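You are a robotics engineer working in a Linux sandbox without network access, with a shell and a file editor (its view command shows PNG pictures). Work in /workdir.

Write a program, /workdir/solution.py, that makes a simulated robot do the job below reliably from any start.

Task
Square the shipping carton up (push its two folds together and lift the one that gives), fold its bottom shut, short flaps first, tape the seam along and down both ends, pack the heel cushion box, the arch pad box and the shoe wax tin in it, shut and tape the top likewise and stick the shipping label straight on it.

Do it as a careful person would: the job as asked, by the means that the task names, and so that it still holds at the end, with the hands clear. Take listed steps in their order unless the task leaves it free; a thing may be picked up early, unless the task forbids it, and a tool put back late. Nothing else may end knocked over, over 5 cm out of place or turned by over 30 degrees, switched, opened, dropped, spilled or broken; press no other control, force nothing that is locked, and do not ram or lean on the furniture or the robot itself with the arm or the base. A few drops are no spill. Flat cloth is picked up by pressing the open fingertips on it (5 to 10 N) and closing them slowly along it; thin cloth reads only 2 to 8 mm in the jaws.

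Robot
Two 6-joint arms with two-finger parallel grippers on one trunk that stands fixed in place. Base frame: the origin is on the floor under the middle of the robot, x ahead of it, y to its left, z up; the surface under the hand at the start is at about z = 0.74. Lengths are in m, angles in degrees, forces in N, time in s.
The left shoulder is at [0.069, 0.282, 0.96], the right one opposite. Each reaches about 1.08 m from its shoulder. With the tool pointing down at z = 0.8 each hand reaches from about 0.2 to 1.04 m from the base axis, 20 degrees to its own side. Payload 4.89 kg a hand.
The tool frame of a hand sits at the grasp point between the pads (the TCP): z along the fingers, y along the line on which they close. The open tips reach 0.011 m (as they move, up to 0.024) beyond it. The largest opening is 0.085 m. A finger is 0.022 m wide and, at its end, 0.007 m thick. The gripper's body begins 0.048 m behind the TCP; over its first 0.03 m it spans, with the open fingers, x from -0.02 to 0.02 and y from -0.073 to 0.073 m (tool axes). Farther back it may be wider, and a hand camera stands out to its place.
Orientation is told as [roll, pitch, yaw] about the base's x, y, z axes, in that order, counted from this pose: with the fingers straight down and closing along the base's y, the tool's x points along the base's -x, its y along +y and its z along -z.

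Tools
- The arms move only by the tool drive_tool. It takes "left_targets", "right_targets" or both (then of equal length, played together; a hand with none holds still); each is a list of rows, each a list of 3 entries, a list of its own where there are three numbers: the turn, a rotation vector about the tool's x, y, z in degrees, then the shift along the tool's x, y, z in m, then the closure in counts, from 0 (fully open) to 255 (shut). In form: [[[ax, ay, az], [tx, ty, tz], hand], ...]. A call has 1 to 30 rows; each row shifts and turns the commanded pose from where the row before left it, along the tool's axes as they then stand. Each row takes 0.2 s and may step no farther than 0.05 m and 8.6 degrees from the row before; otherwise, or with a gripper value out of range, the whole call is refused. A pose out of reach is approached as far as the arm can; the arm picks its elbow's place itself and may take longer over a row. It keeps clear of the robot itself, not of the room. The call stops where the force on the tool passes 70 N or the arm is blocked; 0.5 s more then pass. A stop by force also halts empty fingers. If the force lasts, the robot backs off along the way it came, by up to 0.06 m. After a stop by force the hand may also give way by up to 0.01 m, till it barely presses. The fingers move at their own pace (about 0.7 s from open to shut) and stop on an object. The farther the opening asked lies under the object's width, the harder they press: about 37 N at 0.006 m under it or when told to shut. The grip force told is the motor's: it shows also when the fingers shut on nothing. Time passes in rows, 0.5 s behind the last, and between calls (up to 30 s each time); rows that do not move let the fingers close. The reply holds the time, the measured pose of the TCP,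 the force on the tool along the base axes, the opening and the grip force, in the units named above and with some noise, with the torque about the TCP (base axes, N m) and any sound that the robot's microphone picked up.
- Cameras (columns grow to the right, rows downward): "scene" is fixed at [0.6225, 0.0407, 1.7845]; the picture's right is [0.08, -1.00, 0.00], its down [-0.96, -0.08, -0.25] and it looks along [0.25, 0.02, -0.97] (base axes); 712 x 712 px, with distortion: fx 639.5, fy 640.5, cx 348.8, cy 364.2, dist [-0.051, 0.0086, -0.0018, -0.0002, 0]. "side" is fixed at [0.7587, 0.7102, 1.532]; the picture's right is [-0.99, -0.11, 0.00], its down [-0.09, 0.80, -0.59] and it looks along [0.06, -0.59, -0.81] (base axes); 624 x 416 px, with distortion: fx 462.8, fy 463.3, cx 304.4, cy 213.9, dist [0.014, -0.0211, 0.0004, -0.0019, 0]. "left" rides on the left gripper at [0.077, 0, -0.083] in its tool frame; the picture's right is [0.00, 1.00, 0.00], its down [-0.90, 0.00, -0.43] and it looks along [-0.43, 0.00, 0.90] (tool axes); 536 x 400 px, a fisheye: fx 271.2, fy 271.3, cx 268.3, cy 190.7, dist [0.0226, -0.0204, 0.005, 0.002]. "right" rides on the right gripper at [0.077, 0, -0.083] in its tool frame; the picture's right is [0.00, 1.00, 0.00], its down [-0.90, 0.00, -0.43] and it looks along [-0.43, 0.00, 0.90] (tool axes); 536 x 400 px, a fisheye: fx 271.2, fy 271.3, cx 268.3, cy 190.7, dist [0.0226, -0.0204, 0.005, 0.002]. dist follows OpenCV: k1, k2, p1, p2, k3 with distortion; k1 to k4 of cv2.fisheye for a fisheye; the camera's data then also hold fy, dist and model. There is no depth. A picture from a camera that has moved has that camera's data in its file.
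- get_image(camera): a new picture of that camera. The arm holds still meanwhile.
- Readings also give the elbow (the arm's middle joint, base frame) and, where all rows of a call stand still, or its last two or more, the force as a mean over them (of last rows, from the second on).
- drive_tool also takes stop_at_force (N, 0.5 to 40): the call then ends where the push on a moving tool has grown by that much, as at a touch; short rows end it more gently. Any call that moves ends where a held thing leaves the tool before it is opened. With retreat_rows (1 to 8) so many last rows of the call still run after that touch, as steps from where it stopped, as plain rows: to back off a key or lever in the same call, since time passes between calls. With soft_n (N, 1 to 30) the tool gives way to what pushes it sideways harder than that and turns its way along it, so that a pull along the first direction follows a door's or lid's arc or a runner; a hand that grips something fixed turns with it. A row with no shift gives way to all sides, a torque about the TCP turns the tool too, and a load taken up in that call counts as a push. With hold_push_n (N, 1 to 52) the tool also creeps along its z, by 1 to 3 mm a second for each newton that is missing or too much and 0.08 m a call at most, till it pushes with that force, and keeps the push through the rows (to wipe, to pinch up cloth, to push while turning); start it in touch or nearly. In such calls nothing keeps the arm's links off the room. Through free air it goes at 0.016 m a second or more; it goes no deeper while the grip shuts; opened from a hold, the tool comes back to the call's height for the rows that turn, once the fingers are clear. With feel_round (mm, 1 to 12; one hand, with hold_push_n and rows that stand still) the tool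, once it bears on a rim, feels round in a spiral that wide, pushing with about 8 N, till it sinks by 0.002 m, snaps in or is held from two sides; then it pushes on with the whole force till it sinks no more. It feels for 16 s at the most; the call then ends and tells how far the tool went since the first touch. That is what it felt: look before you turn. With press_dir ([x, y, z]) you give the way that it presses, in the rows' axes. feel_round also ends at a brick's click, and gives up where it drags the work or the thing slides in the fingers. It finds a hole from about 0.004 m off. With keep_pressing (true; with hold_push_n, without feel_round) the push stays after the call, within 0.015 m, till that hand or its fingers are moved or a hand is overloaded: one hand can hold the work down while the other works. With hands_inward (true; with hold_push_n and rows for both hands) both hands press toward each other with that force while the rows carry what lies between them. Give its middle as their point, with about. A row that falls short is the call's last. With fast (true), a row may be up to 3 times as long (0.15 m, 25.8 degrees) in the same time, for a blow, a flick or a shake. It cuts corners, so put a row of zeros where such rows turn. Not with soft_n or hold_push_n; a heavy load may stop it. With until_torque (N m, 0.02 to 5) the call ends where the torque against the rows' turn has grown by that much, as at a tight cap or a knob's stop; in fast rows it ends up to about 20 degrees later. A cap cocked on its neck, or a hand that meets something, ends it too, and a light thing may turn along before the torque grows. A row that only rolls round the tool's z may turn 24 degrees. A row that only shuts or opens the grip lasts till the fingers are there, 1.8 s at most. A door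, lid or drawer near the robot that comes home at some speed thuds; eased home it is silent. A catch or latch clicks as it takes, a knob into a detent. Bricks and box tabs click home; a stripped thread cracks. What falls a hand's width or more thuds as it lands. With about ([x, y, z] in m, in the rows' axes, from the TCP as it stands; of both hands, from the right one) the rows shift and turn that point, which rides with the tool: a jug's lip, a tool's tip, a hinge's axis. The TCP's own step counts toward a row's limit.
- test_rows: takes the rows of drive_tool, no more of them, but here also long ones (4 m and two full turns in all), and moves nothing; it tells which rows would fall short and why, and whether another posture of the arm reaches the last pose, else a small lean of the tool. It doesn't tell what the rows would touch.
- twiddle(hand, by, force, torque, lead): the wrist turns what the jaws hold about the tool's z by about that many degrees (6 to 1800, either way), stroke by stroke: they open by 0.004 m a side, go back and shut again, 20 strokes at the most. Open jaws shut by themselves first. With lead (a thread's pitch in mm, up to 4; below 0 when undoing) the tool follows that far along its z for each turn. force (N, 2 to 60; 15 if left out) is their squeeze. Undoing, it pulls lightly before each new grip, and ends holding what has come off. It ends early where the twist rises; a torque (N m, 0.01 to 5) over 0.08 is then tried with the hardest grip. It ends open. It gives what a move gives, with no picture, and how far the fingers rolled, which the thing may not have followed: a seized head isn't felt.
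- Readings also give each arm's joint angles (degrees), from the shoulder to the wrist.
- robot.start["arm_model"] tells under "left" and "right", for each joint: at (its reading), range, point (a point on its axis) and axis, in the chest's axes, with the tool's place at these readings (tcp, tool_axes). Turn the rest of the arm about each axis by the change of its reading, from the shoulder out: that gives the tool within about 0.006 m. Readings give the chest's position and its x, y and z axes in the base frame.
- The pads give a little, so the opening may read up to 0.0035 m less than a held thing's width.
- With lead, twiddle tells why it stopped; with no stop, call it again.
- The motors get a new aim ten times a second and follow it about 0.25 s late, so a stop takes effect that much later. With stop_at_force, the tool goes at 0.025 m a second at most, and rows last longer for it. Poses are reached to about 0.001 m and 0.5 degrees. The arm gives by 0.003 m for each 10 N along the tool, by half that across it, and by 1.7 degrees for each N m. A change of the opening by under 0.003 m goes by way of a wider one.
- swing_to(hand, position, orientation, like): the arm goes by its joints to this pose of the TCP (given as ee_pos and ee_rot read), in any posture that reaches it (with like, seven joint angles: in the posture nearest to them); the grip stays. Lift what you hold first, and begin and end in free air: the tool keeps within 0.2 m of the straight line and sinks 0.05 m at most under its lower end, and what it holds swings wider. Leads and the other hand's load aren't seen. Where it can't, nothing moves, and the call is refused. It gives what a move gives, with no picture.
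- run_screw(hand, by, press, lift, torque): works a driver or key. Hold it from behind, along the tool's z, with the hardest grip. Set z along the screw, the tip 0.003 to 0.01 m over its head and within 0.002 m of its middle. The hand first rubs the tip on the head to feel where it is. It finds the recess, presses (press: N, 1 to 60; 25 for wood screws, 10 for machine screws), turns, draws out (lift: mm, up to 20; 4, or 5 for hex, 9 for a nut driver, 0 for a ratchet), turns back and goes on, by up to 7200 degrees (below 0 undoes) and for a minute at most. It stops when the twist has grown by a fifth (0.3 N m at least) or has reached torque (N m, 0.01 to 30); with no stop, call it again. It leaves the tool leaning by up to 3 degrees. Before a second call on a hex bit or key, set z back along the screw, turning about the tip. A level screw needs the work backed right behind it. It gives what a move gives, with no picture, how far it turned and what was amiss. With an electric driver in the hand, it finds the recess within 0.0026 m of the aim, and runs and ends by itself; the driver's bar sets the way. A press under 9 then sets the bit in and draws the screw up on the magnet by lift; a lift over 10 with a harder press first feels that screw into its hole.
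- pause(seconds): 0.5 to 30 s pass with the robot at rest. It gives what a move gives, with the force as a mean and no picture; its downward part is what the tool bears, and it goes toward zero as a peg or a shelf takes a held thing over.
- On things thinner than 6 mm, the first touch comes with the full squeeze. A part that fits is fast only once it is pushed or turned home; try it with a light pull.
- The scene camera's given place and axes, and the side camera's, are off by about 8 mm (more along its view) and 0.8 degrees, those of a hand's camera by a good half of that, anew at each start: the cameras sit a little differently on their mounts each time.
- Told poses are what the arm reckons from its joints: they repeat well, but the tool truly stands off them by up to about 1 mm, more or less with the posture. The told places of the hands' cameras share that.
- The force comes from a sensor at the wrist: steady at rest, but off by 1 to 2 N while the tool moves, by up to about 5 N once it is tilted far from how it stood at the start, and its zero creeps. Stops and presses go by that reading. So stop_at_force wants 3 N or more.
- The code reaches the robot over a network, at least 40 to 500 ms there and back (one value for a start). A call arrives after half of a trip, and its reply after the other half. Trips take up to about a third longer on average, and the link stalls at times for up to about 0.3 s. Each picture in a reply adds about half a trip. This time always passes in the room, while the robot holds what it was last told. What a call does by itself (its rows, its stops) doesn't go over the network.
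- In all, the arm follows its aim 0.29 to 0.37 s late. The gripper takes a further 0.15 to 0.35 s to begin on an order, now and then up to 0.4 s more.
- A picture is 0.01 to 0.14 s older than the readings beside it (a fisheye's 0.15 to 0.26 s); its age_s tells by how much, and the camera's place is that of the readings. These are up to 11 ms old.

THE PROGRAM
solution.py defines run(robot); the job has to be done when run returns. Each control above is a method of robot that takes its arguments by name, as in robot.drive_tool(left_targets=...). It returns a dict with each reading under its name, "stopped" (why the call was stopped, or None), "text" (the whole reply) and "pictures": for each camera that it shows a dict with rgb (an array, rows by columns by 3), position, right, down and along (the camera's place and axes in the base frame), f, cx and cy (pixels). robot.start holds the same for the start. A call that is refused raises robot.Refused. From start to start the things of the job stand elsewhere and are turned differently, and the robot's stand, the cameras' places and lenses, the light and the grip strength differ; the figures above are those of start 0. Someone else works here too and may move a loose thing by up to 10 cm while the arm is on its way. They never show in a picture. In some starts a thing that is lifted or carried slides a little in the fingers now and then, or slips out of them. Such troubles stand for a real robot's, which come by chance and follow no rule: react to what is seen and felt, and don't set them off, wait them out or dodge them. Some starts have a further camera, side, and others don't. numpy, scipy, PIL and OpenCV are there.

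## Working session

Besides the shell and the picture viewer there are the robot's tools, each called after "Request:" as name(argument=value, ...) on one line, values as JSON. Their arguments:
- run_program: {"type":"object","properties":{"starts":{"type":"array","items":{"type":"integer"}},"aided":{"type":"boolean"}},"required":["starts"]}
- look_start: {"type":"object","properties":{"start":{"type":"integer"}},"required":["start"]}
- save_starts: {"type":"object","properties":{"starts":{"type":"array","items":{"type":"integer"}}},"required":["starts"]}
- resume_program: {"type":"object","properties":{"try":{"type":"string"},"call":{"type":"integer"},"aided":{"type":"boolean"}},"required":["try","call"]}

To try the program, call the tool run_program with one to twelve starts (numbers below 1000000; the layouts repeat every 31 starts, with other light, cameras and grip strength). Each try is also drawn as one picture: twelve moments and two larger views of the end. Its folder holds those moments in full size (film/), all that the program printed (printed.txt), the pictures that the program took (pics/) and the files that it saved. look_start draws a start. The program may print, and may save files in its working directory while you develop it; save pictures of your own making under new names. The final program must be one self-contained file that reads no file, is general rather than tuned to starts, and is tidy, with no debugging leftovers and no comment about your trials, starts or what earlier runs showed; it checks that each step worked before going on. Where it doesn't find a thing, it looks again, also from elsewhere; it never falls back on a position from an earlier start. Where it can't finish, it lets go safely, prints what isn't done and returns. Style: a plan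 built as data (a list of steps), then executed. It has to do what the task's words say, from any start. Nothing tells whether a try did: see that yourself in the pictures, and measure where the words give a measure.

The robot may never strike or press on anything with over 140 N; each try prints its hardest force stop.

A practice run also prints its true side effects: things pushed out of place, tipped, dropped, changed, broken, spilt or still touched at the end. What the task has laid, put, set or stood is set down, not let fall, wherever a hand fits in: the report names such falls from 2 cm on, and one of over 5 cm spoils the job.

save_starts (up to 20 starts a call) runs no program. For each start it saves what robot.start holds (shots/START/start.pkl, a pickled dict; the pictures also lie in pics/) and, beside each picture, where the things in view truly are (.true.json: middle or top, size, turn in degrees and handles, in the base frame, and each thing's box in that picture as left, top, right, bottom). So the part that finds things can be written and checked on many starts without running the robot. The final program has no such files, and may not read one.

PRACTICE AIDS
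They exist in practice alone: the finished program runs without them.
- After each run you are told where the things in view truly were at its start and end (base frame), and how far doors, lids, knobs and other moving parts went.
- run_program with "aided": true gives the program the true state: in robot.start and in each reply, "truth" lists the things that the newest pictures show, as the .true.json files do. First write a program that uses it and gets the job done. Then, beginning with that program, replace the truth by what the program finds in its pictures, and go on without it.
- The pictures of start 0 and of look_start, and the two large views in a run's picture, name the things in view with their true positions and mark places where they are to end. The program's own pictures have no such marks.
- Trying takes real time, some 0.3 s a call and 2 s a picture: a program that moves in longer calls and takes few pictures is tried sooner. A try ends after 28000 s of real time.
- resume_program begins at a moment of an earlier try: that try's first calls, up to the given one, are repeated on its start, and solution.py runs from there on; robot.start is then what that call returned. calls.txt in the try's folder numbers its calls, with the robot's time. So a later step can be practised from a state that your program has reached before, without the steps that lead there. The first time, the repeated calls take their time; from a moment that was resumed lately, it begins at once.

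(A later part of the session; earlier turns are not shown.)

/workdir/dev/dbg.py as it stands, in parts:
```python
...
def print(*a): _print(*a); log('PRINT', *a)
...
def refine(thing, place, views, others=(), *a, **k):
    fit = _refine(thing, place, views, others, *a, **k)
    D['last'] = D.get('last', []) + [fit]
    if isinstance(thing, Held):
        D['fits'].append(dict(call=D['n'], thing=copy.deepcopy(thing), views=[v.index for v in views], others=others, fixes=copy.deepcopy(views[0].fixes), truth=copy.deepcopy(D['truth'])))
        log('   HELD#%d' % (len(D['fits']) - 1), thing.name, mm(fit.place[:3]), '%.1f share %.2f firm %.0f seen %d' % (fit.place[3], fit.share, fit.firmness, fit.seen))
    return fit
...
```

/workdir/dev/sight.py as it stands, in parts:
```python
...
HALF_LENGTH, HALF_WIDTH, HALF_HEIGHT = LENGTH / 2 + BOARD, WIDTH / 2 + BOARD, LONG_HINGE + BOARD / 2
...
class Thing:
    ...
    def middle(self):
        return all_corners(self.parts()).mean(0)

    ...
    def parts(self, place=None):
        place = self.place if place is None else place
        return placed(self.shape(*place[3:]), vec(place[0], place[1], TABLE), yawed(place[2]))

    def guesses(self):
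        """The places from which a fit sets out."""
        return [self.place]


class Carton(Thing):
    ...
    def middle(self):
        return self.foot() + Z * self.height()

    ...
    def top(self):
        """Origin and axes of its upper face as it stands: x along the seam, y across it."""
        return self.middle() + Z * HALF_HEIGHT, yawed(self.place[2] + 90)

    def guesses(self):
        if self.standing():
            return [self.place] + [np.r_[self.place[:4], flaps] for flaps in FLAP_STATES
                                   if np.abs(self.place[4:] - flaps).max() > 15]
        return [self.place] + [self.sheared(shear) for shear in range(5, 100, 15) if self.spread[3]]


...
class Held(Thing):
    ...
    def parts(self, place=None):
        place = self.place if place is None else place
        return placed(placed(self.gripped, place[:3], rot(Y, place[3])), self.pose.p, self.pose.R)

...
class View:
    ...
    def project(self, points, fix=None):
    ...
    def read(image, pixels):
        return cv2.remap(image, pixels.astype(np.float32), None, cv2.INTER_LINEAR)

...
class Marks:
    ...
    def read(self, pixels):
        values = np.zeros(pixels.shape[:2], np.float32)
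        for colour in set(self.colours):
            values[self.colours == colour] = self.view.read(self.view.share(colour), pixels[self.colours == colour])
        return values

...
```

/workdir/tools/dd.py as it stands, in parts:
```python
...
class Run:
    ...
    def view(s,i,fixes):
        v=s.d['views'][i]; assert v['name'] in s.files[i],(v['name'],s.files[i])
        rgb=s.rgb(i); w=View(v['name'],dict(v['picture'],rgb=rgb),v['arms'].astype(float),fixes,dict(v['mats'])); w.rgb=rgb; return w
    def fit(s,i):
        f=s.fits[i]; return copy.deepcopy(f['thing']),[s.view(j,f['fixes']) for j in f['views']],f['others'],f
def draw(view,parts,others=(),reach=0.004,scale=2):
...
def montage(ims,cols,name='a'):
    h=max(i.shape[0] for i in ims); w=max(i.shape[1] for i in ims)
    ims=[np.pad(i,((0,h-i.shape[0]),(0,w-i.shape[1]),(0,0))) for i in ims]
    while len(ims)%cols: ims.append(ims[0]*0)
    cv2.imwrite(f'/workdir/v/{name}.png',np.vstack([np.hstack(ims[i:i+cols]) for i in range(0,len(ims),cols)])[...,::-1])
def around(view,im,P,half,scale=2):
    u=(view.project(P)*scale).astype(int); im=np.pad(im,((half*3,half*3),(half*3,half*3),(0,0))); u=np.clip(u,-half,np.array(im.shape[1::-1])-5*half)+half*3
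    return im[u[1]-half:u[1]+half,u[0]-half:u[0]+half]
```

View /workdir/v/a.png

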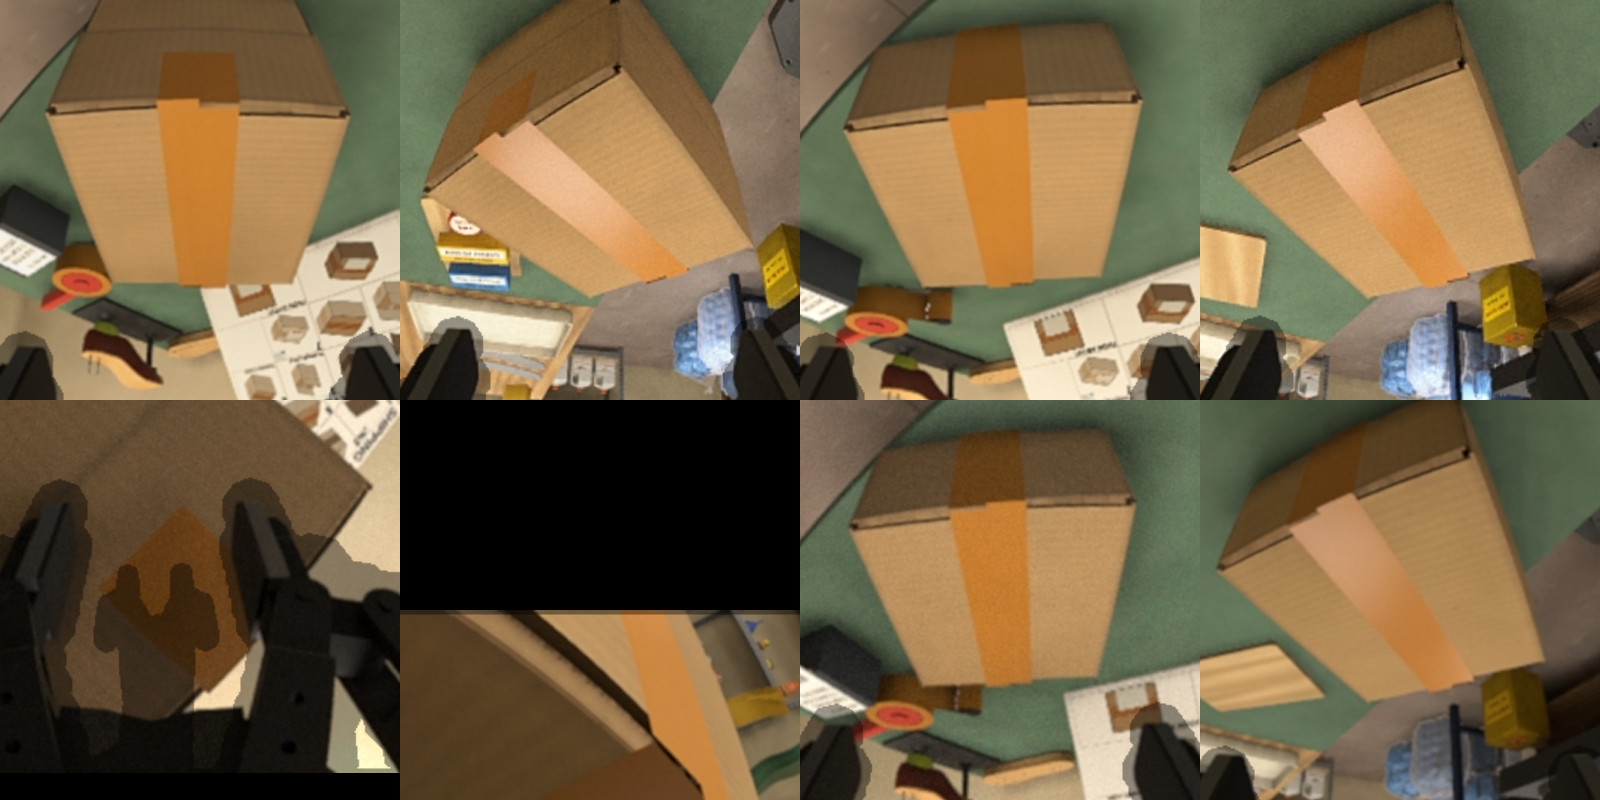

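```bash
cd /workdir && for r in 019 020 021 022 023 024; do echo == $r; grep -n "heard" runs/${r}_start2/log.txt | cut -c1-210; done; cat dev/tp.py | head -80
```

```text
== 019
7:up t264 roller s-120.5 z-26.7 k-0.5 F s-4.1 z-0.1 k0.3 Tk0.86 o22.4 | L s2.2 z7.4 k1.3  heard: rip | gun -142 53 -3 [0.681, -0.009, 0.882] -39.0 90 [86, 85]
8:up t266 roller s-120.0 z-3.4 k-0.1 F s-4.5 z-0.4 k-0.2 Tk0.83 o22.4 | L s2.1 z7.2 k1.3  heard: rip | gun -142 53 -3 [0.681, -0.009, 0.882] -39.0 90 [86, 85]
10:top t270 roller s-93.6 z11.4 k-0.1 F s-3.6 z3.7 k0.0 Tk0.61 o21.9 | L s1.0 z4.3 k1.3  heard: rip | gun -142 52 -3 [0.67, -0.001, 0.881] -37.0 90 [87, 87]
11:top t273 roller s-48.4 z12.9 k-1.2 F s-0.9 z6.8 k-0.5 Tk0.04 o21.9 | L s-0.5 z1.9 k1.5  heard: rip | gun -142 52 -2 [0.66, 0.007, 0.881] -37.0 90 [88, 88]
12:top t274 roller s-19.3 z12.4 k-0.4 F s-0.9 z7.2 k-1.0 Tk0.17 o21.9 | L s-0.5 z2.6 k1.9  heard: rip | gun -142 53 -3 [0.66, 0.007, 0.881] -37.0 90 [88, 88]
14:top t283 roller s30.3 z11.3 k0.1 F s-0.8 z5.0 k0.5 Tk0.30 o21.9 | L s0.4 z1.1 k0.7  heard: rip | gun -142 52 -2 [0.66, 0.007, 0.881] -37.0 90 [88, 88]
15:top t286 roller s81.3 z10.4 k-1.2 F s0.2 z1.5 k-0.7 Tk0.17 o21.9 | L s0.2 z1.1 k0.4  heard: rip | gun -142 53 -3 [0.66, 0.007, 0.881] -37.0 90 [88, 88]
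20:down t299 roller s116.6 z-34.2 k-4.4 F s1.8 z13.9 k-1.3 Tk1.98 o29.2 | L s0.5 z5.1 k0.9  heard: rip | gun -148 63 -2 [0.66, 0.007, 0.881] -37.0 90 [88, 88]
21:cut40 t301 roller s114.8 z-33.3 k-3.4 F s1.9 z16.2 k-0.5 Tk2.11 o30.0 | L s-0.2 z5.1 k0.7  heard: rip | gun -149 64 -3 [0.66, 0.007, 0.881] -37.0 90 [88, 88]
22:away t303 roller s153.1 z-34.6 k-2.5 F s-1.4 z14.0 k-0.7 Tk2.11 o30.5 | L s0.2 z5.5 k0.9  heard: rip | gun -150 65 -3 [0.66, 0.007, 0.881] -37.0 90 [89, 88]
== 020
6:corner t257 roller s-109.7 z13.8 k-0.9 F s-0.2 z-0.2 k-0.7 Tk-0.09 o21.9 | L s-1.4 z15.3 k2.0  heard: rip, rip | gun -142 52 -3 [0.681, -0.01, 0.881] -39.0 90 [90, 90]
9:top t263 roller s-20.9 z9.8 k0.1 F s-0.6 z3.3 k0.1 Tk-0.02 o21.9 | L s-2.0 z15.4 k1.8  heard: snap, rip | gun -141 52 -3 [0.681, -0.01, 0.881] -39.0 90 [90, 90]
== 021
6:corner t257 roller s-109.0 z10.6 k0.8 F s-0.6 z-0.2 k-1.0 Tk-0.08 o21.9 | L s-1.4 z15.3 k1.9  heard: rip | gun -141 53 -3 [0.681, -0.01, 0.881] -39.0 90 [90, 90]
7:top t258 roller s-109.3 z9.5 k0.0 F s-3.1 z7.0 k-0.7 Tk0.25 o21.9 | L s-2.0 z15.2 k2.3  heard: rip | gun -142 52 -2 [0.681, -0.01, 0.881] -39.0 90 [90, 90]
8:top t260 roller s-81.8 z9.9 k0.0 F s-1.4 z10.4 k-1.0 Tk0.09 o21.9 | L s-2.5 z14.8 k1.6  heard: rip | gun -142 52 -3 [0.681, -0.01, 0.881] -39.0 90 [90, 90]
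9:top t262 roller s-52.4 z9.8 k0.3 F s-0.8 z11.0 k-0.4 Tk0.19 o21.9 | L s-2.0 z15.1 k1.6  heard: rip | gun -142 52 -3 [0.681, -0.01, 0.881] -39.0 90 [90, 90]
10:top t264 roller s-23.3 z9.5 k0.3 F s-1.9 z10.6 k-0.1 Tk0.29 o21.9 | L s-2.2 z15.0 k1.4  heard: rip | gun -142 52 -3 [0.681, -0.01, 0.881] -39.0 90 [90, 90]
12:top t273 roller s25.6 z8.3 k0.6 F s-1.3 z7.6 k-1.1 Tk0.61 o21.9 | L s0.4 z0.5 k0.7  heard: rip, rip | gun -142 53 -2 [0.681, -0.011, 0.881] -39.0 90 [90, 90]
13:top t276 roller s75.8 z7.4 k0.6 F s-1.0 z5.4 k-0.4 Tk0.64 o21.9 | L s0.5 z1.3 k0.8  heard: rip, rip | gun -142 52 -3 [0.681, -0.01, 0.881] -39.0 90 [90, 90]
15:edge t282 roller s119.3 z1.2 k1.5 F s0.3 z0.7 k-0.3 Tk-0.17 o21.9 | L s2.2 z17.2 k1.4  heard: rip | gun -142 52 -3 [0.681, -0.01, 0.881] -39.0 90 [90, 90]
18:down t287 roller s125.8 z-17.6 k-3.3 F s14.5 z17.3 k-1.7 Tk0.95 o22.4 | L s-1.4 z15.7 k2.2  heard: rip | gun -142 53 -2 [0.682, -0.012, 0.881] -39.0 90 [90, 90]
== 022
== 023
2:top t284 roller s97.5 z6.6 k0.4 F s0.3 z2.1 k-0.2 Tk0.15 o21.9 | L s4.9 z25.5 k1.4  heard: rip | gun -142 52 -2 [0.682, -0.009, 0.881] -39.0 90 [90, 90]
16:cut54 t306 roller s129.9 z-53.3 k-0.1 F s2.7 z-0.3 k-1.1 Tk-0.44 o21.9 | L s3.9 z25.0 k0.6  heard: snap | gun -142 52 -3 [0.683, -0.009, 0.881] -39.0 90 [90, 90]
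== 024
1:top t282 roller s93.8 z6.6 k1.1 F s-0.3 z3.4 k0.2 Tk0.32 o21.9 | L s2.3 z17.3 k1.0  heard: rip | gun -142 52 -3 [0.681, -0.01, 0.881] -39.0 90 [90, 90]
5:feel t289 roller s123.2 z-18.4 k0.3 F s5.0 z0.4 k-0.4 Tk-0.29 o21.9 | L s0.3 z16.7 k1.1  heard: rip | gun -142 52 -3 [0.683, -0.011, 0.881] -39.0 90 [90, 90]
6:down t291 roller s123.0 z-26.1 k1.0 F s5.6 z0.3 k-0.5 Tk-0.29 o21.9 | L s-0.1 z16.6 k0.9  heard: rip | gun -142 52 -2 [0.683, -0.011, 0.881] -39.0 90 [90, 90]
8:down t294 roller s122.9 z-54.7 k0.7 F s5.3 z1.4 k0.4 Tk-0.31 o21.9 | L s0.0 z16.6 k0.8  heard: rip | gun -142 52 -2 [0.683, -0.011, 0.881] -39.0 90 [90, 90]
12:cut52 t300 roller s125.8 z-52.3 k0.5 F s4.8 z0.0 k0.8 Tk-0.58 o21.9 | L s-0.2 z16.2 k0.5  heard: snap | gun -142 52 -3 [0.683, -0.012, 0.881] -39.0 90 [90, 90]
class TP:
    def __init__(s,r,c,psi,top):
        s.r=r; s.t=rot(Z,psi)@Y; s.k=np.cross(Z,s.t); s.T=c+Z*top; s.g=gun_grasp(10,flip=-1); r.load['right']=gun_load(s.g); r.aim['right'].o=0; s.F0=s.L0=np.zeros(3)
    def GA(s,a,z,gam): return {'right':gun_at(s.g,s.T,s.t,a,z,gam)}
    def zero(s): s.F0=s.r.force('right')
    def st(s,tag):
        r,t,k,g=s.r,s.t,s.k,s.g
        P=r.measured('right'); p=P.p-P.R@g.R.T@g.p-s.T; f=r.force('right')-s.F0; l=r.force('left')-s.L0
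        s.heard=' '.join(x for x in r.reading['text'].split('\n') if 'sound' in x or 'hear' in x)
        tr=truth(r); cc=tr['shipping carton']; gg=tr.get('red tape gun'); d=''
        if gg: d=(g.R@P.R.T@(np.array(gg['centre'])-P.p)+g.p)*1e3; d='gun %.0f %.0f %.0f'%tuple(d)
        print(tag,'t%.0f roller s%.1f z%.1f k%.1f F s%.1f z%.1f k%.1f Tk%.2f o%.1f | L s%.1f z%.1f k%.1f'%(r.reading['t'],p@t*1e3,p[2]*1e3,p@k*1e3,f@t,f[2],f@k,np.array(r.reading['right_ft_torque'])@k,r.opening('right')*1e3,l@t,l[2],l@k),(r.reading['stopped'] or '')[:20],s.heard,'|',d,cc['centre'],cc['yaw'],cc['tilt'],[round(v['now']) for n,v in tr.items() if 'now' in v and ('front bottom' in n or 'back bottom' in n)]); return p
```

```bash
cd /workdir && cat > /tmp/t.py <<'EOF'
exec(open('/workdir/tools/dd.py').read())
ims=[]
for r,ids in (('029_start2',(56,57,107,108,93)),('029_start22',(65,))):
    R=Run(r)
    for i in ids:
        th,views,others,f=R.fit(i); fit=refine(th,th.place,views)
        ims+=[draw(v,th.parts(fit.place),scale=1.2) for v in views]
montage(ims,3)
EOF
python3 /tmp/t.py
```

```text
(no output)
```

View /workdir/v/a.png

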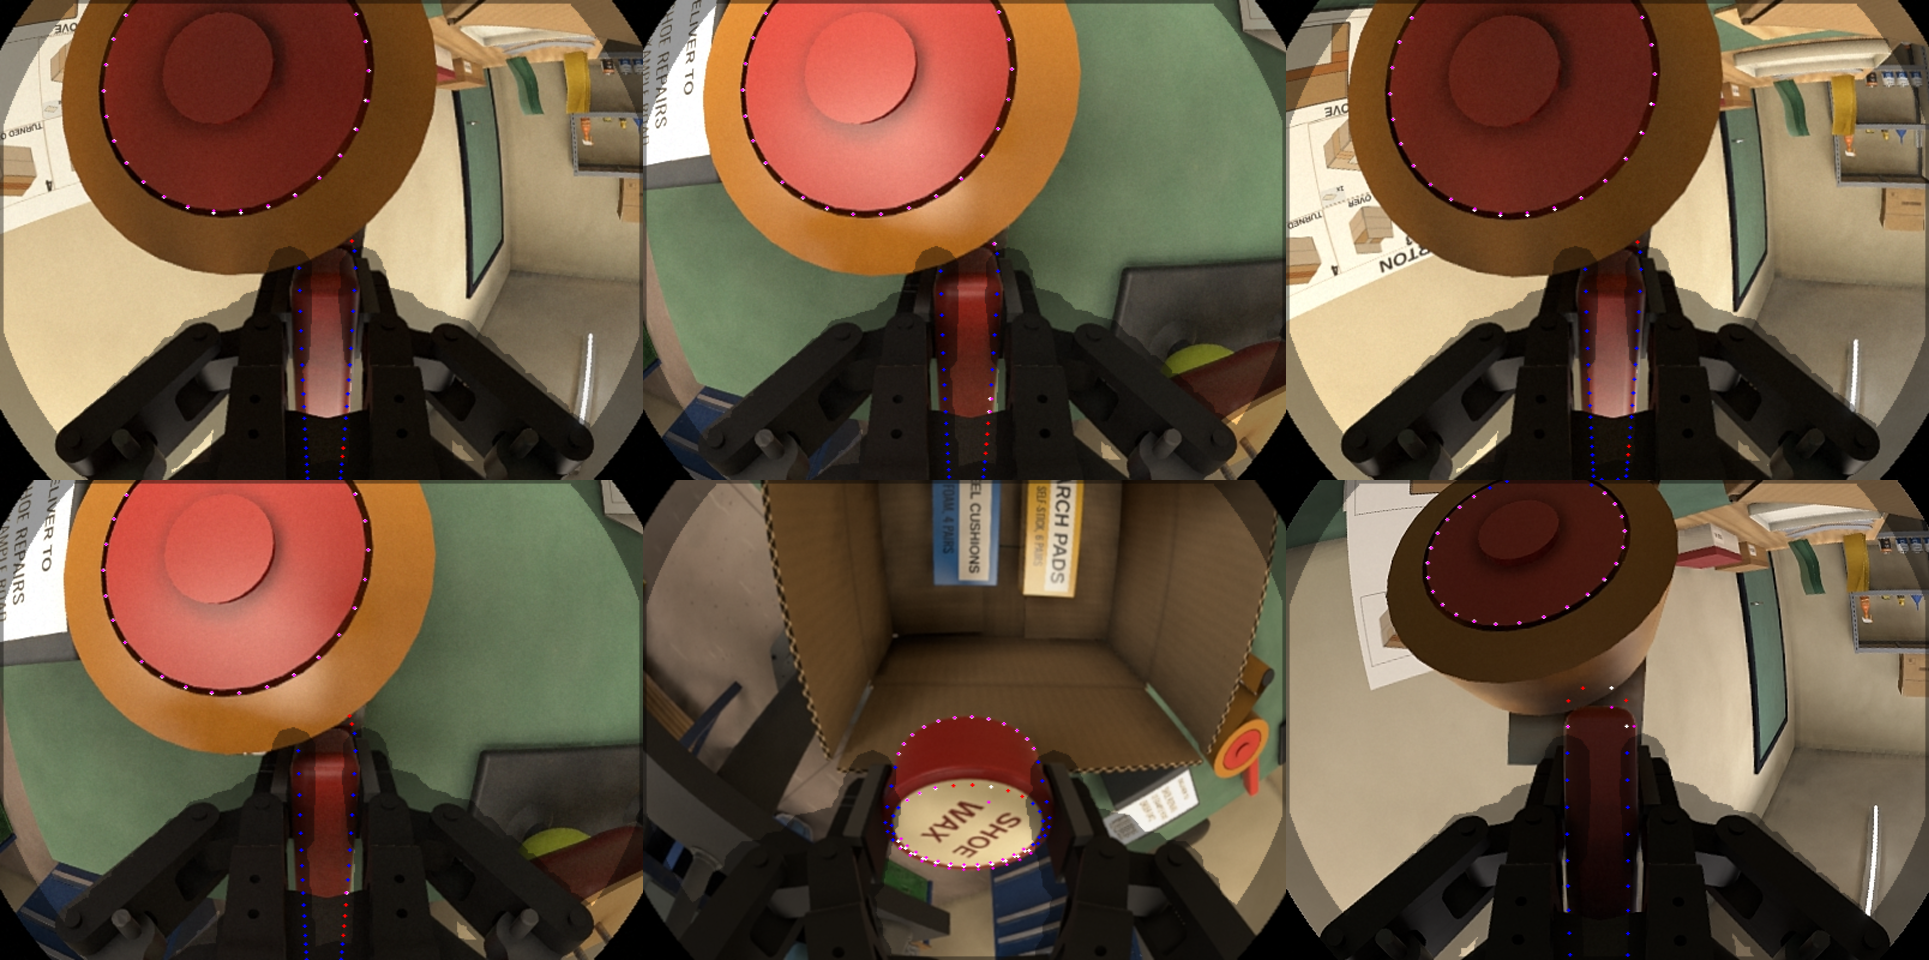

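```bash
cd /workdir && cat >> tools/dd.py <<'EOF'
def rectify(view,origin,u,v,ur,vr,res=0.0005):
    U,V=np.meshgrid(np.arange(*ur,res),np.arange(*vr,res)); P=origin+U[...,None]*u+V[...,None]*v
    im=cv2.remap(view.rgb,view.project(P).astype(np.float32),None,cv2.INTER_CUBIC)
    for t in np.arange(np.ceil(vr[0]*100),vr[1]*100): im[int((t/100-vr[0])/res),:8 if t%5 else 20]=(255,255,255)
    return im
def walls(R,i,which=(1,2)):
    th,views,others,f=R.fit(i); th.place=f['true'] if f['true'] is not None else f['result']; o,Q=th.top(); ims=[]
    for v,end in zip([views[k] for k in which],(1,-1)): ims.append(rectify(v,o+Q[:,0]*end*HALF_LENGTH,Q[:,1],-Z,(-0.07,0.07),(-0.02,0.125)))
    return ims+[rectify(views[which[0]],o,Q[:,1],Q[:,0],(-0.14,0.14),(-0.145,0.145),0.001)]
EOF
cat > /tmp/t.py <<'EOF'
exec(open('/workdir/tools/dd.py').read())
ims=[]
for r,ids in (('029_start2',(58,109)),('029_start0',(66,117))):
    R=Run(r)
    for i in ids: ims+=walls(R,i)
montage([cv2.resize(i,None,fx=1.1,fy=1.1) for i in ims],6)
EOF
python3 /tmp/t.py; ls -l --time-style=full-iso runs/029_start2/pics | awk '{print $7,$9}' | sed -n '12p;40p;100p;200p;250p'; ls -l --time-style=full-iso runs/029_start*/ | grep "film.png\|solution\|log.txt"
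```

```text
00:00:00.000000000 004_left.json
00:00:00.000000000 040_right.json
00:00:00.000000000 130_scene.json
00:00:00.000000000 289_left.json
-rw-r--r-- 1 agent agent 1094194 1970-01-01 00:00:00.000000000 +0000 film.png
-rw-r--r-- 1 agent agent   25562 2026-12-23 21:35:47.987600562 +0000 log.txt
-rw-r--r-- 1 agent agent   86780 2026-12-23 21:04:40.160252729 +0000 solution.py
-rw-r--r-- 1 agent agent 1174002 1970-01-01 00:00:00.000000000 +0000 film.png
-rw-r--r-- 1 agent agent   24404 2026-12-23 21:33:56.684864313 +0000 log.txt
-rw-r--r-- 1 agent agent   86780 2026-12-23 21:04:43.046869259 +0000 solution.py
-rw-r--r-- 1 agent agent 1076012 1970-01-01 00:00:00.000000000 +0000 film.png
-rw-r--r-- 1 agent agent   10575 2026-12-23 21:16:51.039432894 +0000 log.txt
-rw-r--r-- 1 agent agent   86780 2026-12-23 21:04:43.670869286 +0000 solution.py
-rw-r--r-- 1 agent agent 1042340 1970-01-01 00:00:00.000000000 +0000 film.png
-rw-r--r-- 1 agent agent    8078 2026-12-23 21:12:47.794889705 +0000 log.txt
-rw-r--r-- 1 agent agent   86780 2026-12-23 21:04:41.951314380 +0000 solution.py
```

View /workdir/v/a.png

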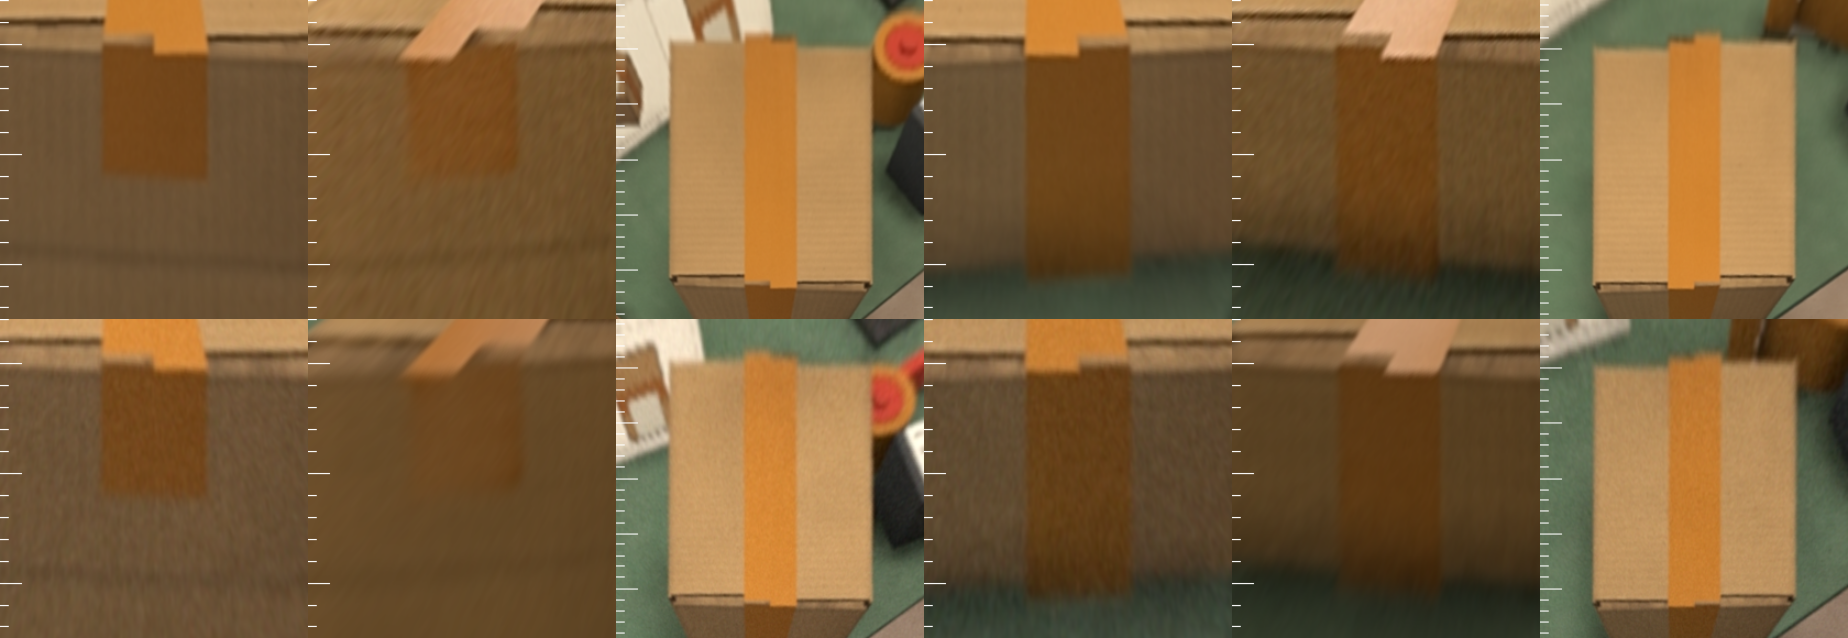

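```bash
cd /workdir && cat > /tmp/t.py <<'EOF'
exec(open('/workdir/tools/dd.py').read())
ims=[]
for r in ('029_start2','029_start0'):
    R=Run(r)
    ids=[i for i,f in enumerate(R.fits) if isinstance(f['thing'],Tin)]
    for i in ids[-2:]:
        th,views,others,f=R.fit(i); th.place=f['true']; print(i,f['call'],f['true']*1000,f['result']*1000)
        for v in views:
            sc=2.0 if v.name!='scene' else 6
            if v.name!='scene' and i==ids[-1]: sc=4
            ims.append(around(v,draw(v,th.parts(),others,scale=sc),th.middle(),180,sc))
montage(ims,4)
EOF
python3 /tmp/t.py
```

```text
91 235 [877. 292.   0.  12.] [878.9 292.3   0.   12. ]
94 252 [  665.    -3. 50912.     7.] [  669.6     3.2 50912.      7. ]
99 249 [762.  323.    0.   11.9] [762.2 323.6   0.   11.9]
102 266 [  664.     -1.  49674.6     7. ] [  667.5     3.9 49674.6     7. ]
```

View /workdir/v/a.png

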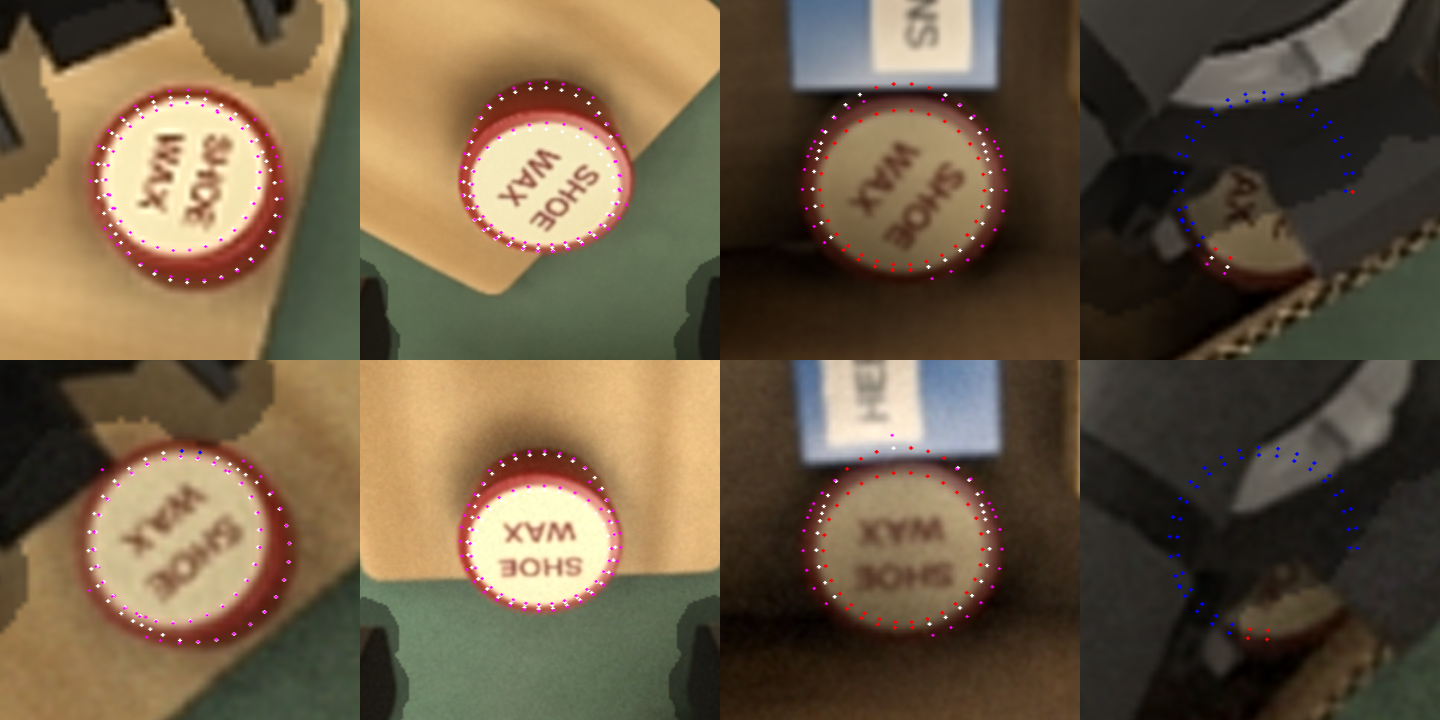

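```bash
cd /workdir && cat > /tmp/t.py <<'EOF'
exec(open('/workdir/tools/dd.py').read())
ims=[]
for r,i in (('029_start0',104),('029_start2',68)):
    R=Run(r); th,views,others,f=R.fit(i); print(th.place*1000,f['true']*1000)
    for g in th.guesses()+[f['true']]:
        fit=refine(th,g,views,others); print(g[4:],fit.place*[1e3,1e3,1,1,1,1],'%.2f'%fit.share,fit.seen)
    th.place=f['true']
    for v in views:
        sc=1.3 if v.name!='scene' else 2.6
        ims.append(around(v,draw(v,th.parts(),others,scale=sc),th.middle(),280,sc))
montage(ims,3)
EOF
python3 /tmp/t.py
```

```text
[  729.2    24.7 50909.8 90000.  72000.      0. ] [  728.     26.5 51900.3 88400.  65600.   -300. ]
[72.  0.] [727.3  25.2  52.2  90.  139.5   0.9] 0.53 547
[0. 0.] [729.   26.3  52.6  90.   10.9   2.1] 0.57 535
[85. 50.] [731.   28.9  53.9  90.   86.   51.5] 0.36 558
[90. 90.] [730.8  28.6  53.7  90.  129.6 107.5] 0.53 475
[65.6 -0.3] [726.7  24.2  51.4  88.4  62.3   0.8] 0.56 592
[  735.    30.     0. 90000.     0.     0.] [  736.5    30.   -767.3 87900.      0.    650. ]
[0. 0.] [737.8  29.2  -0.6  90.    0.8   2. ] 0.65 456
[72.  0.] [738.   31.8  -0.9  90.   72.    1.6] 0.53 519
[85. 50.] [737.9  32.1  -0.7  90.   85.   27.9] 0.37 523
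[90. 90.] [737.9  31.7  -0.8  90.   90.   90. ] 0.34 538
[0.  0.7] [738.   29.5  -0.6  87.9   1.5   2. ] 0.81 456
```

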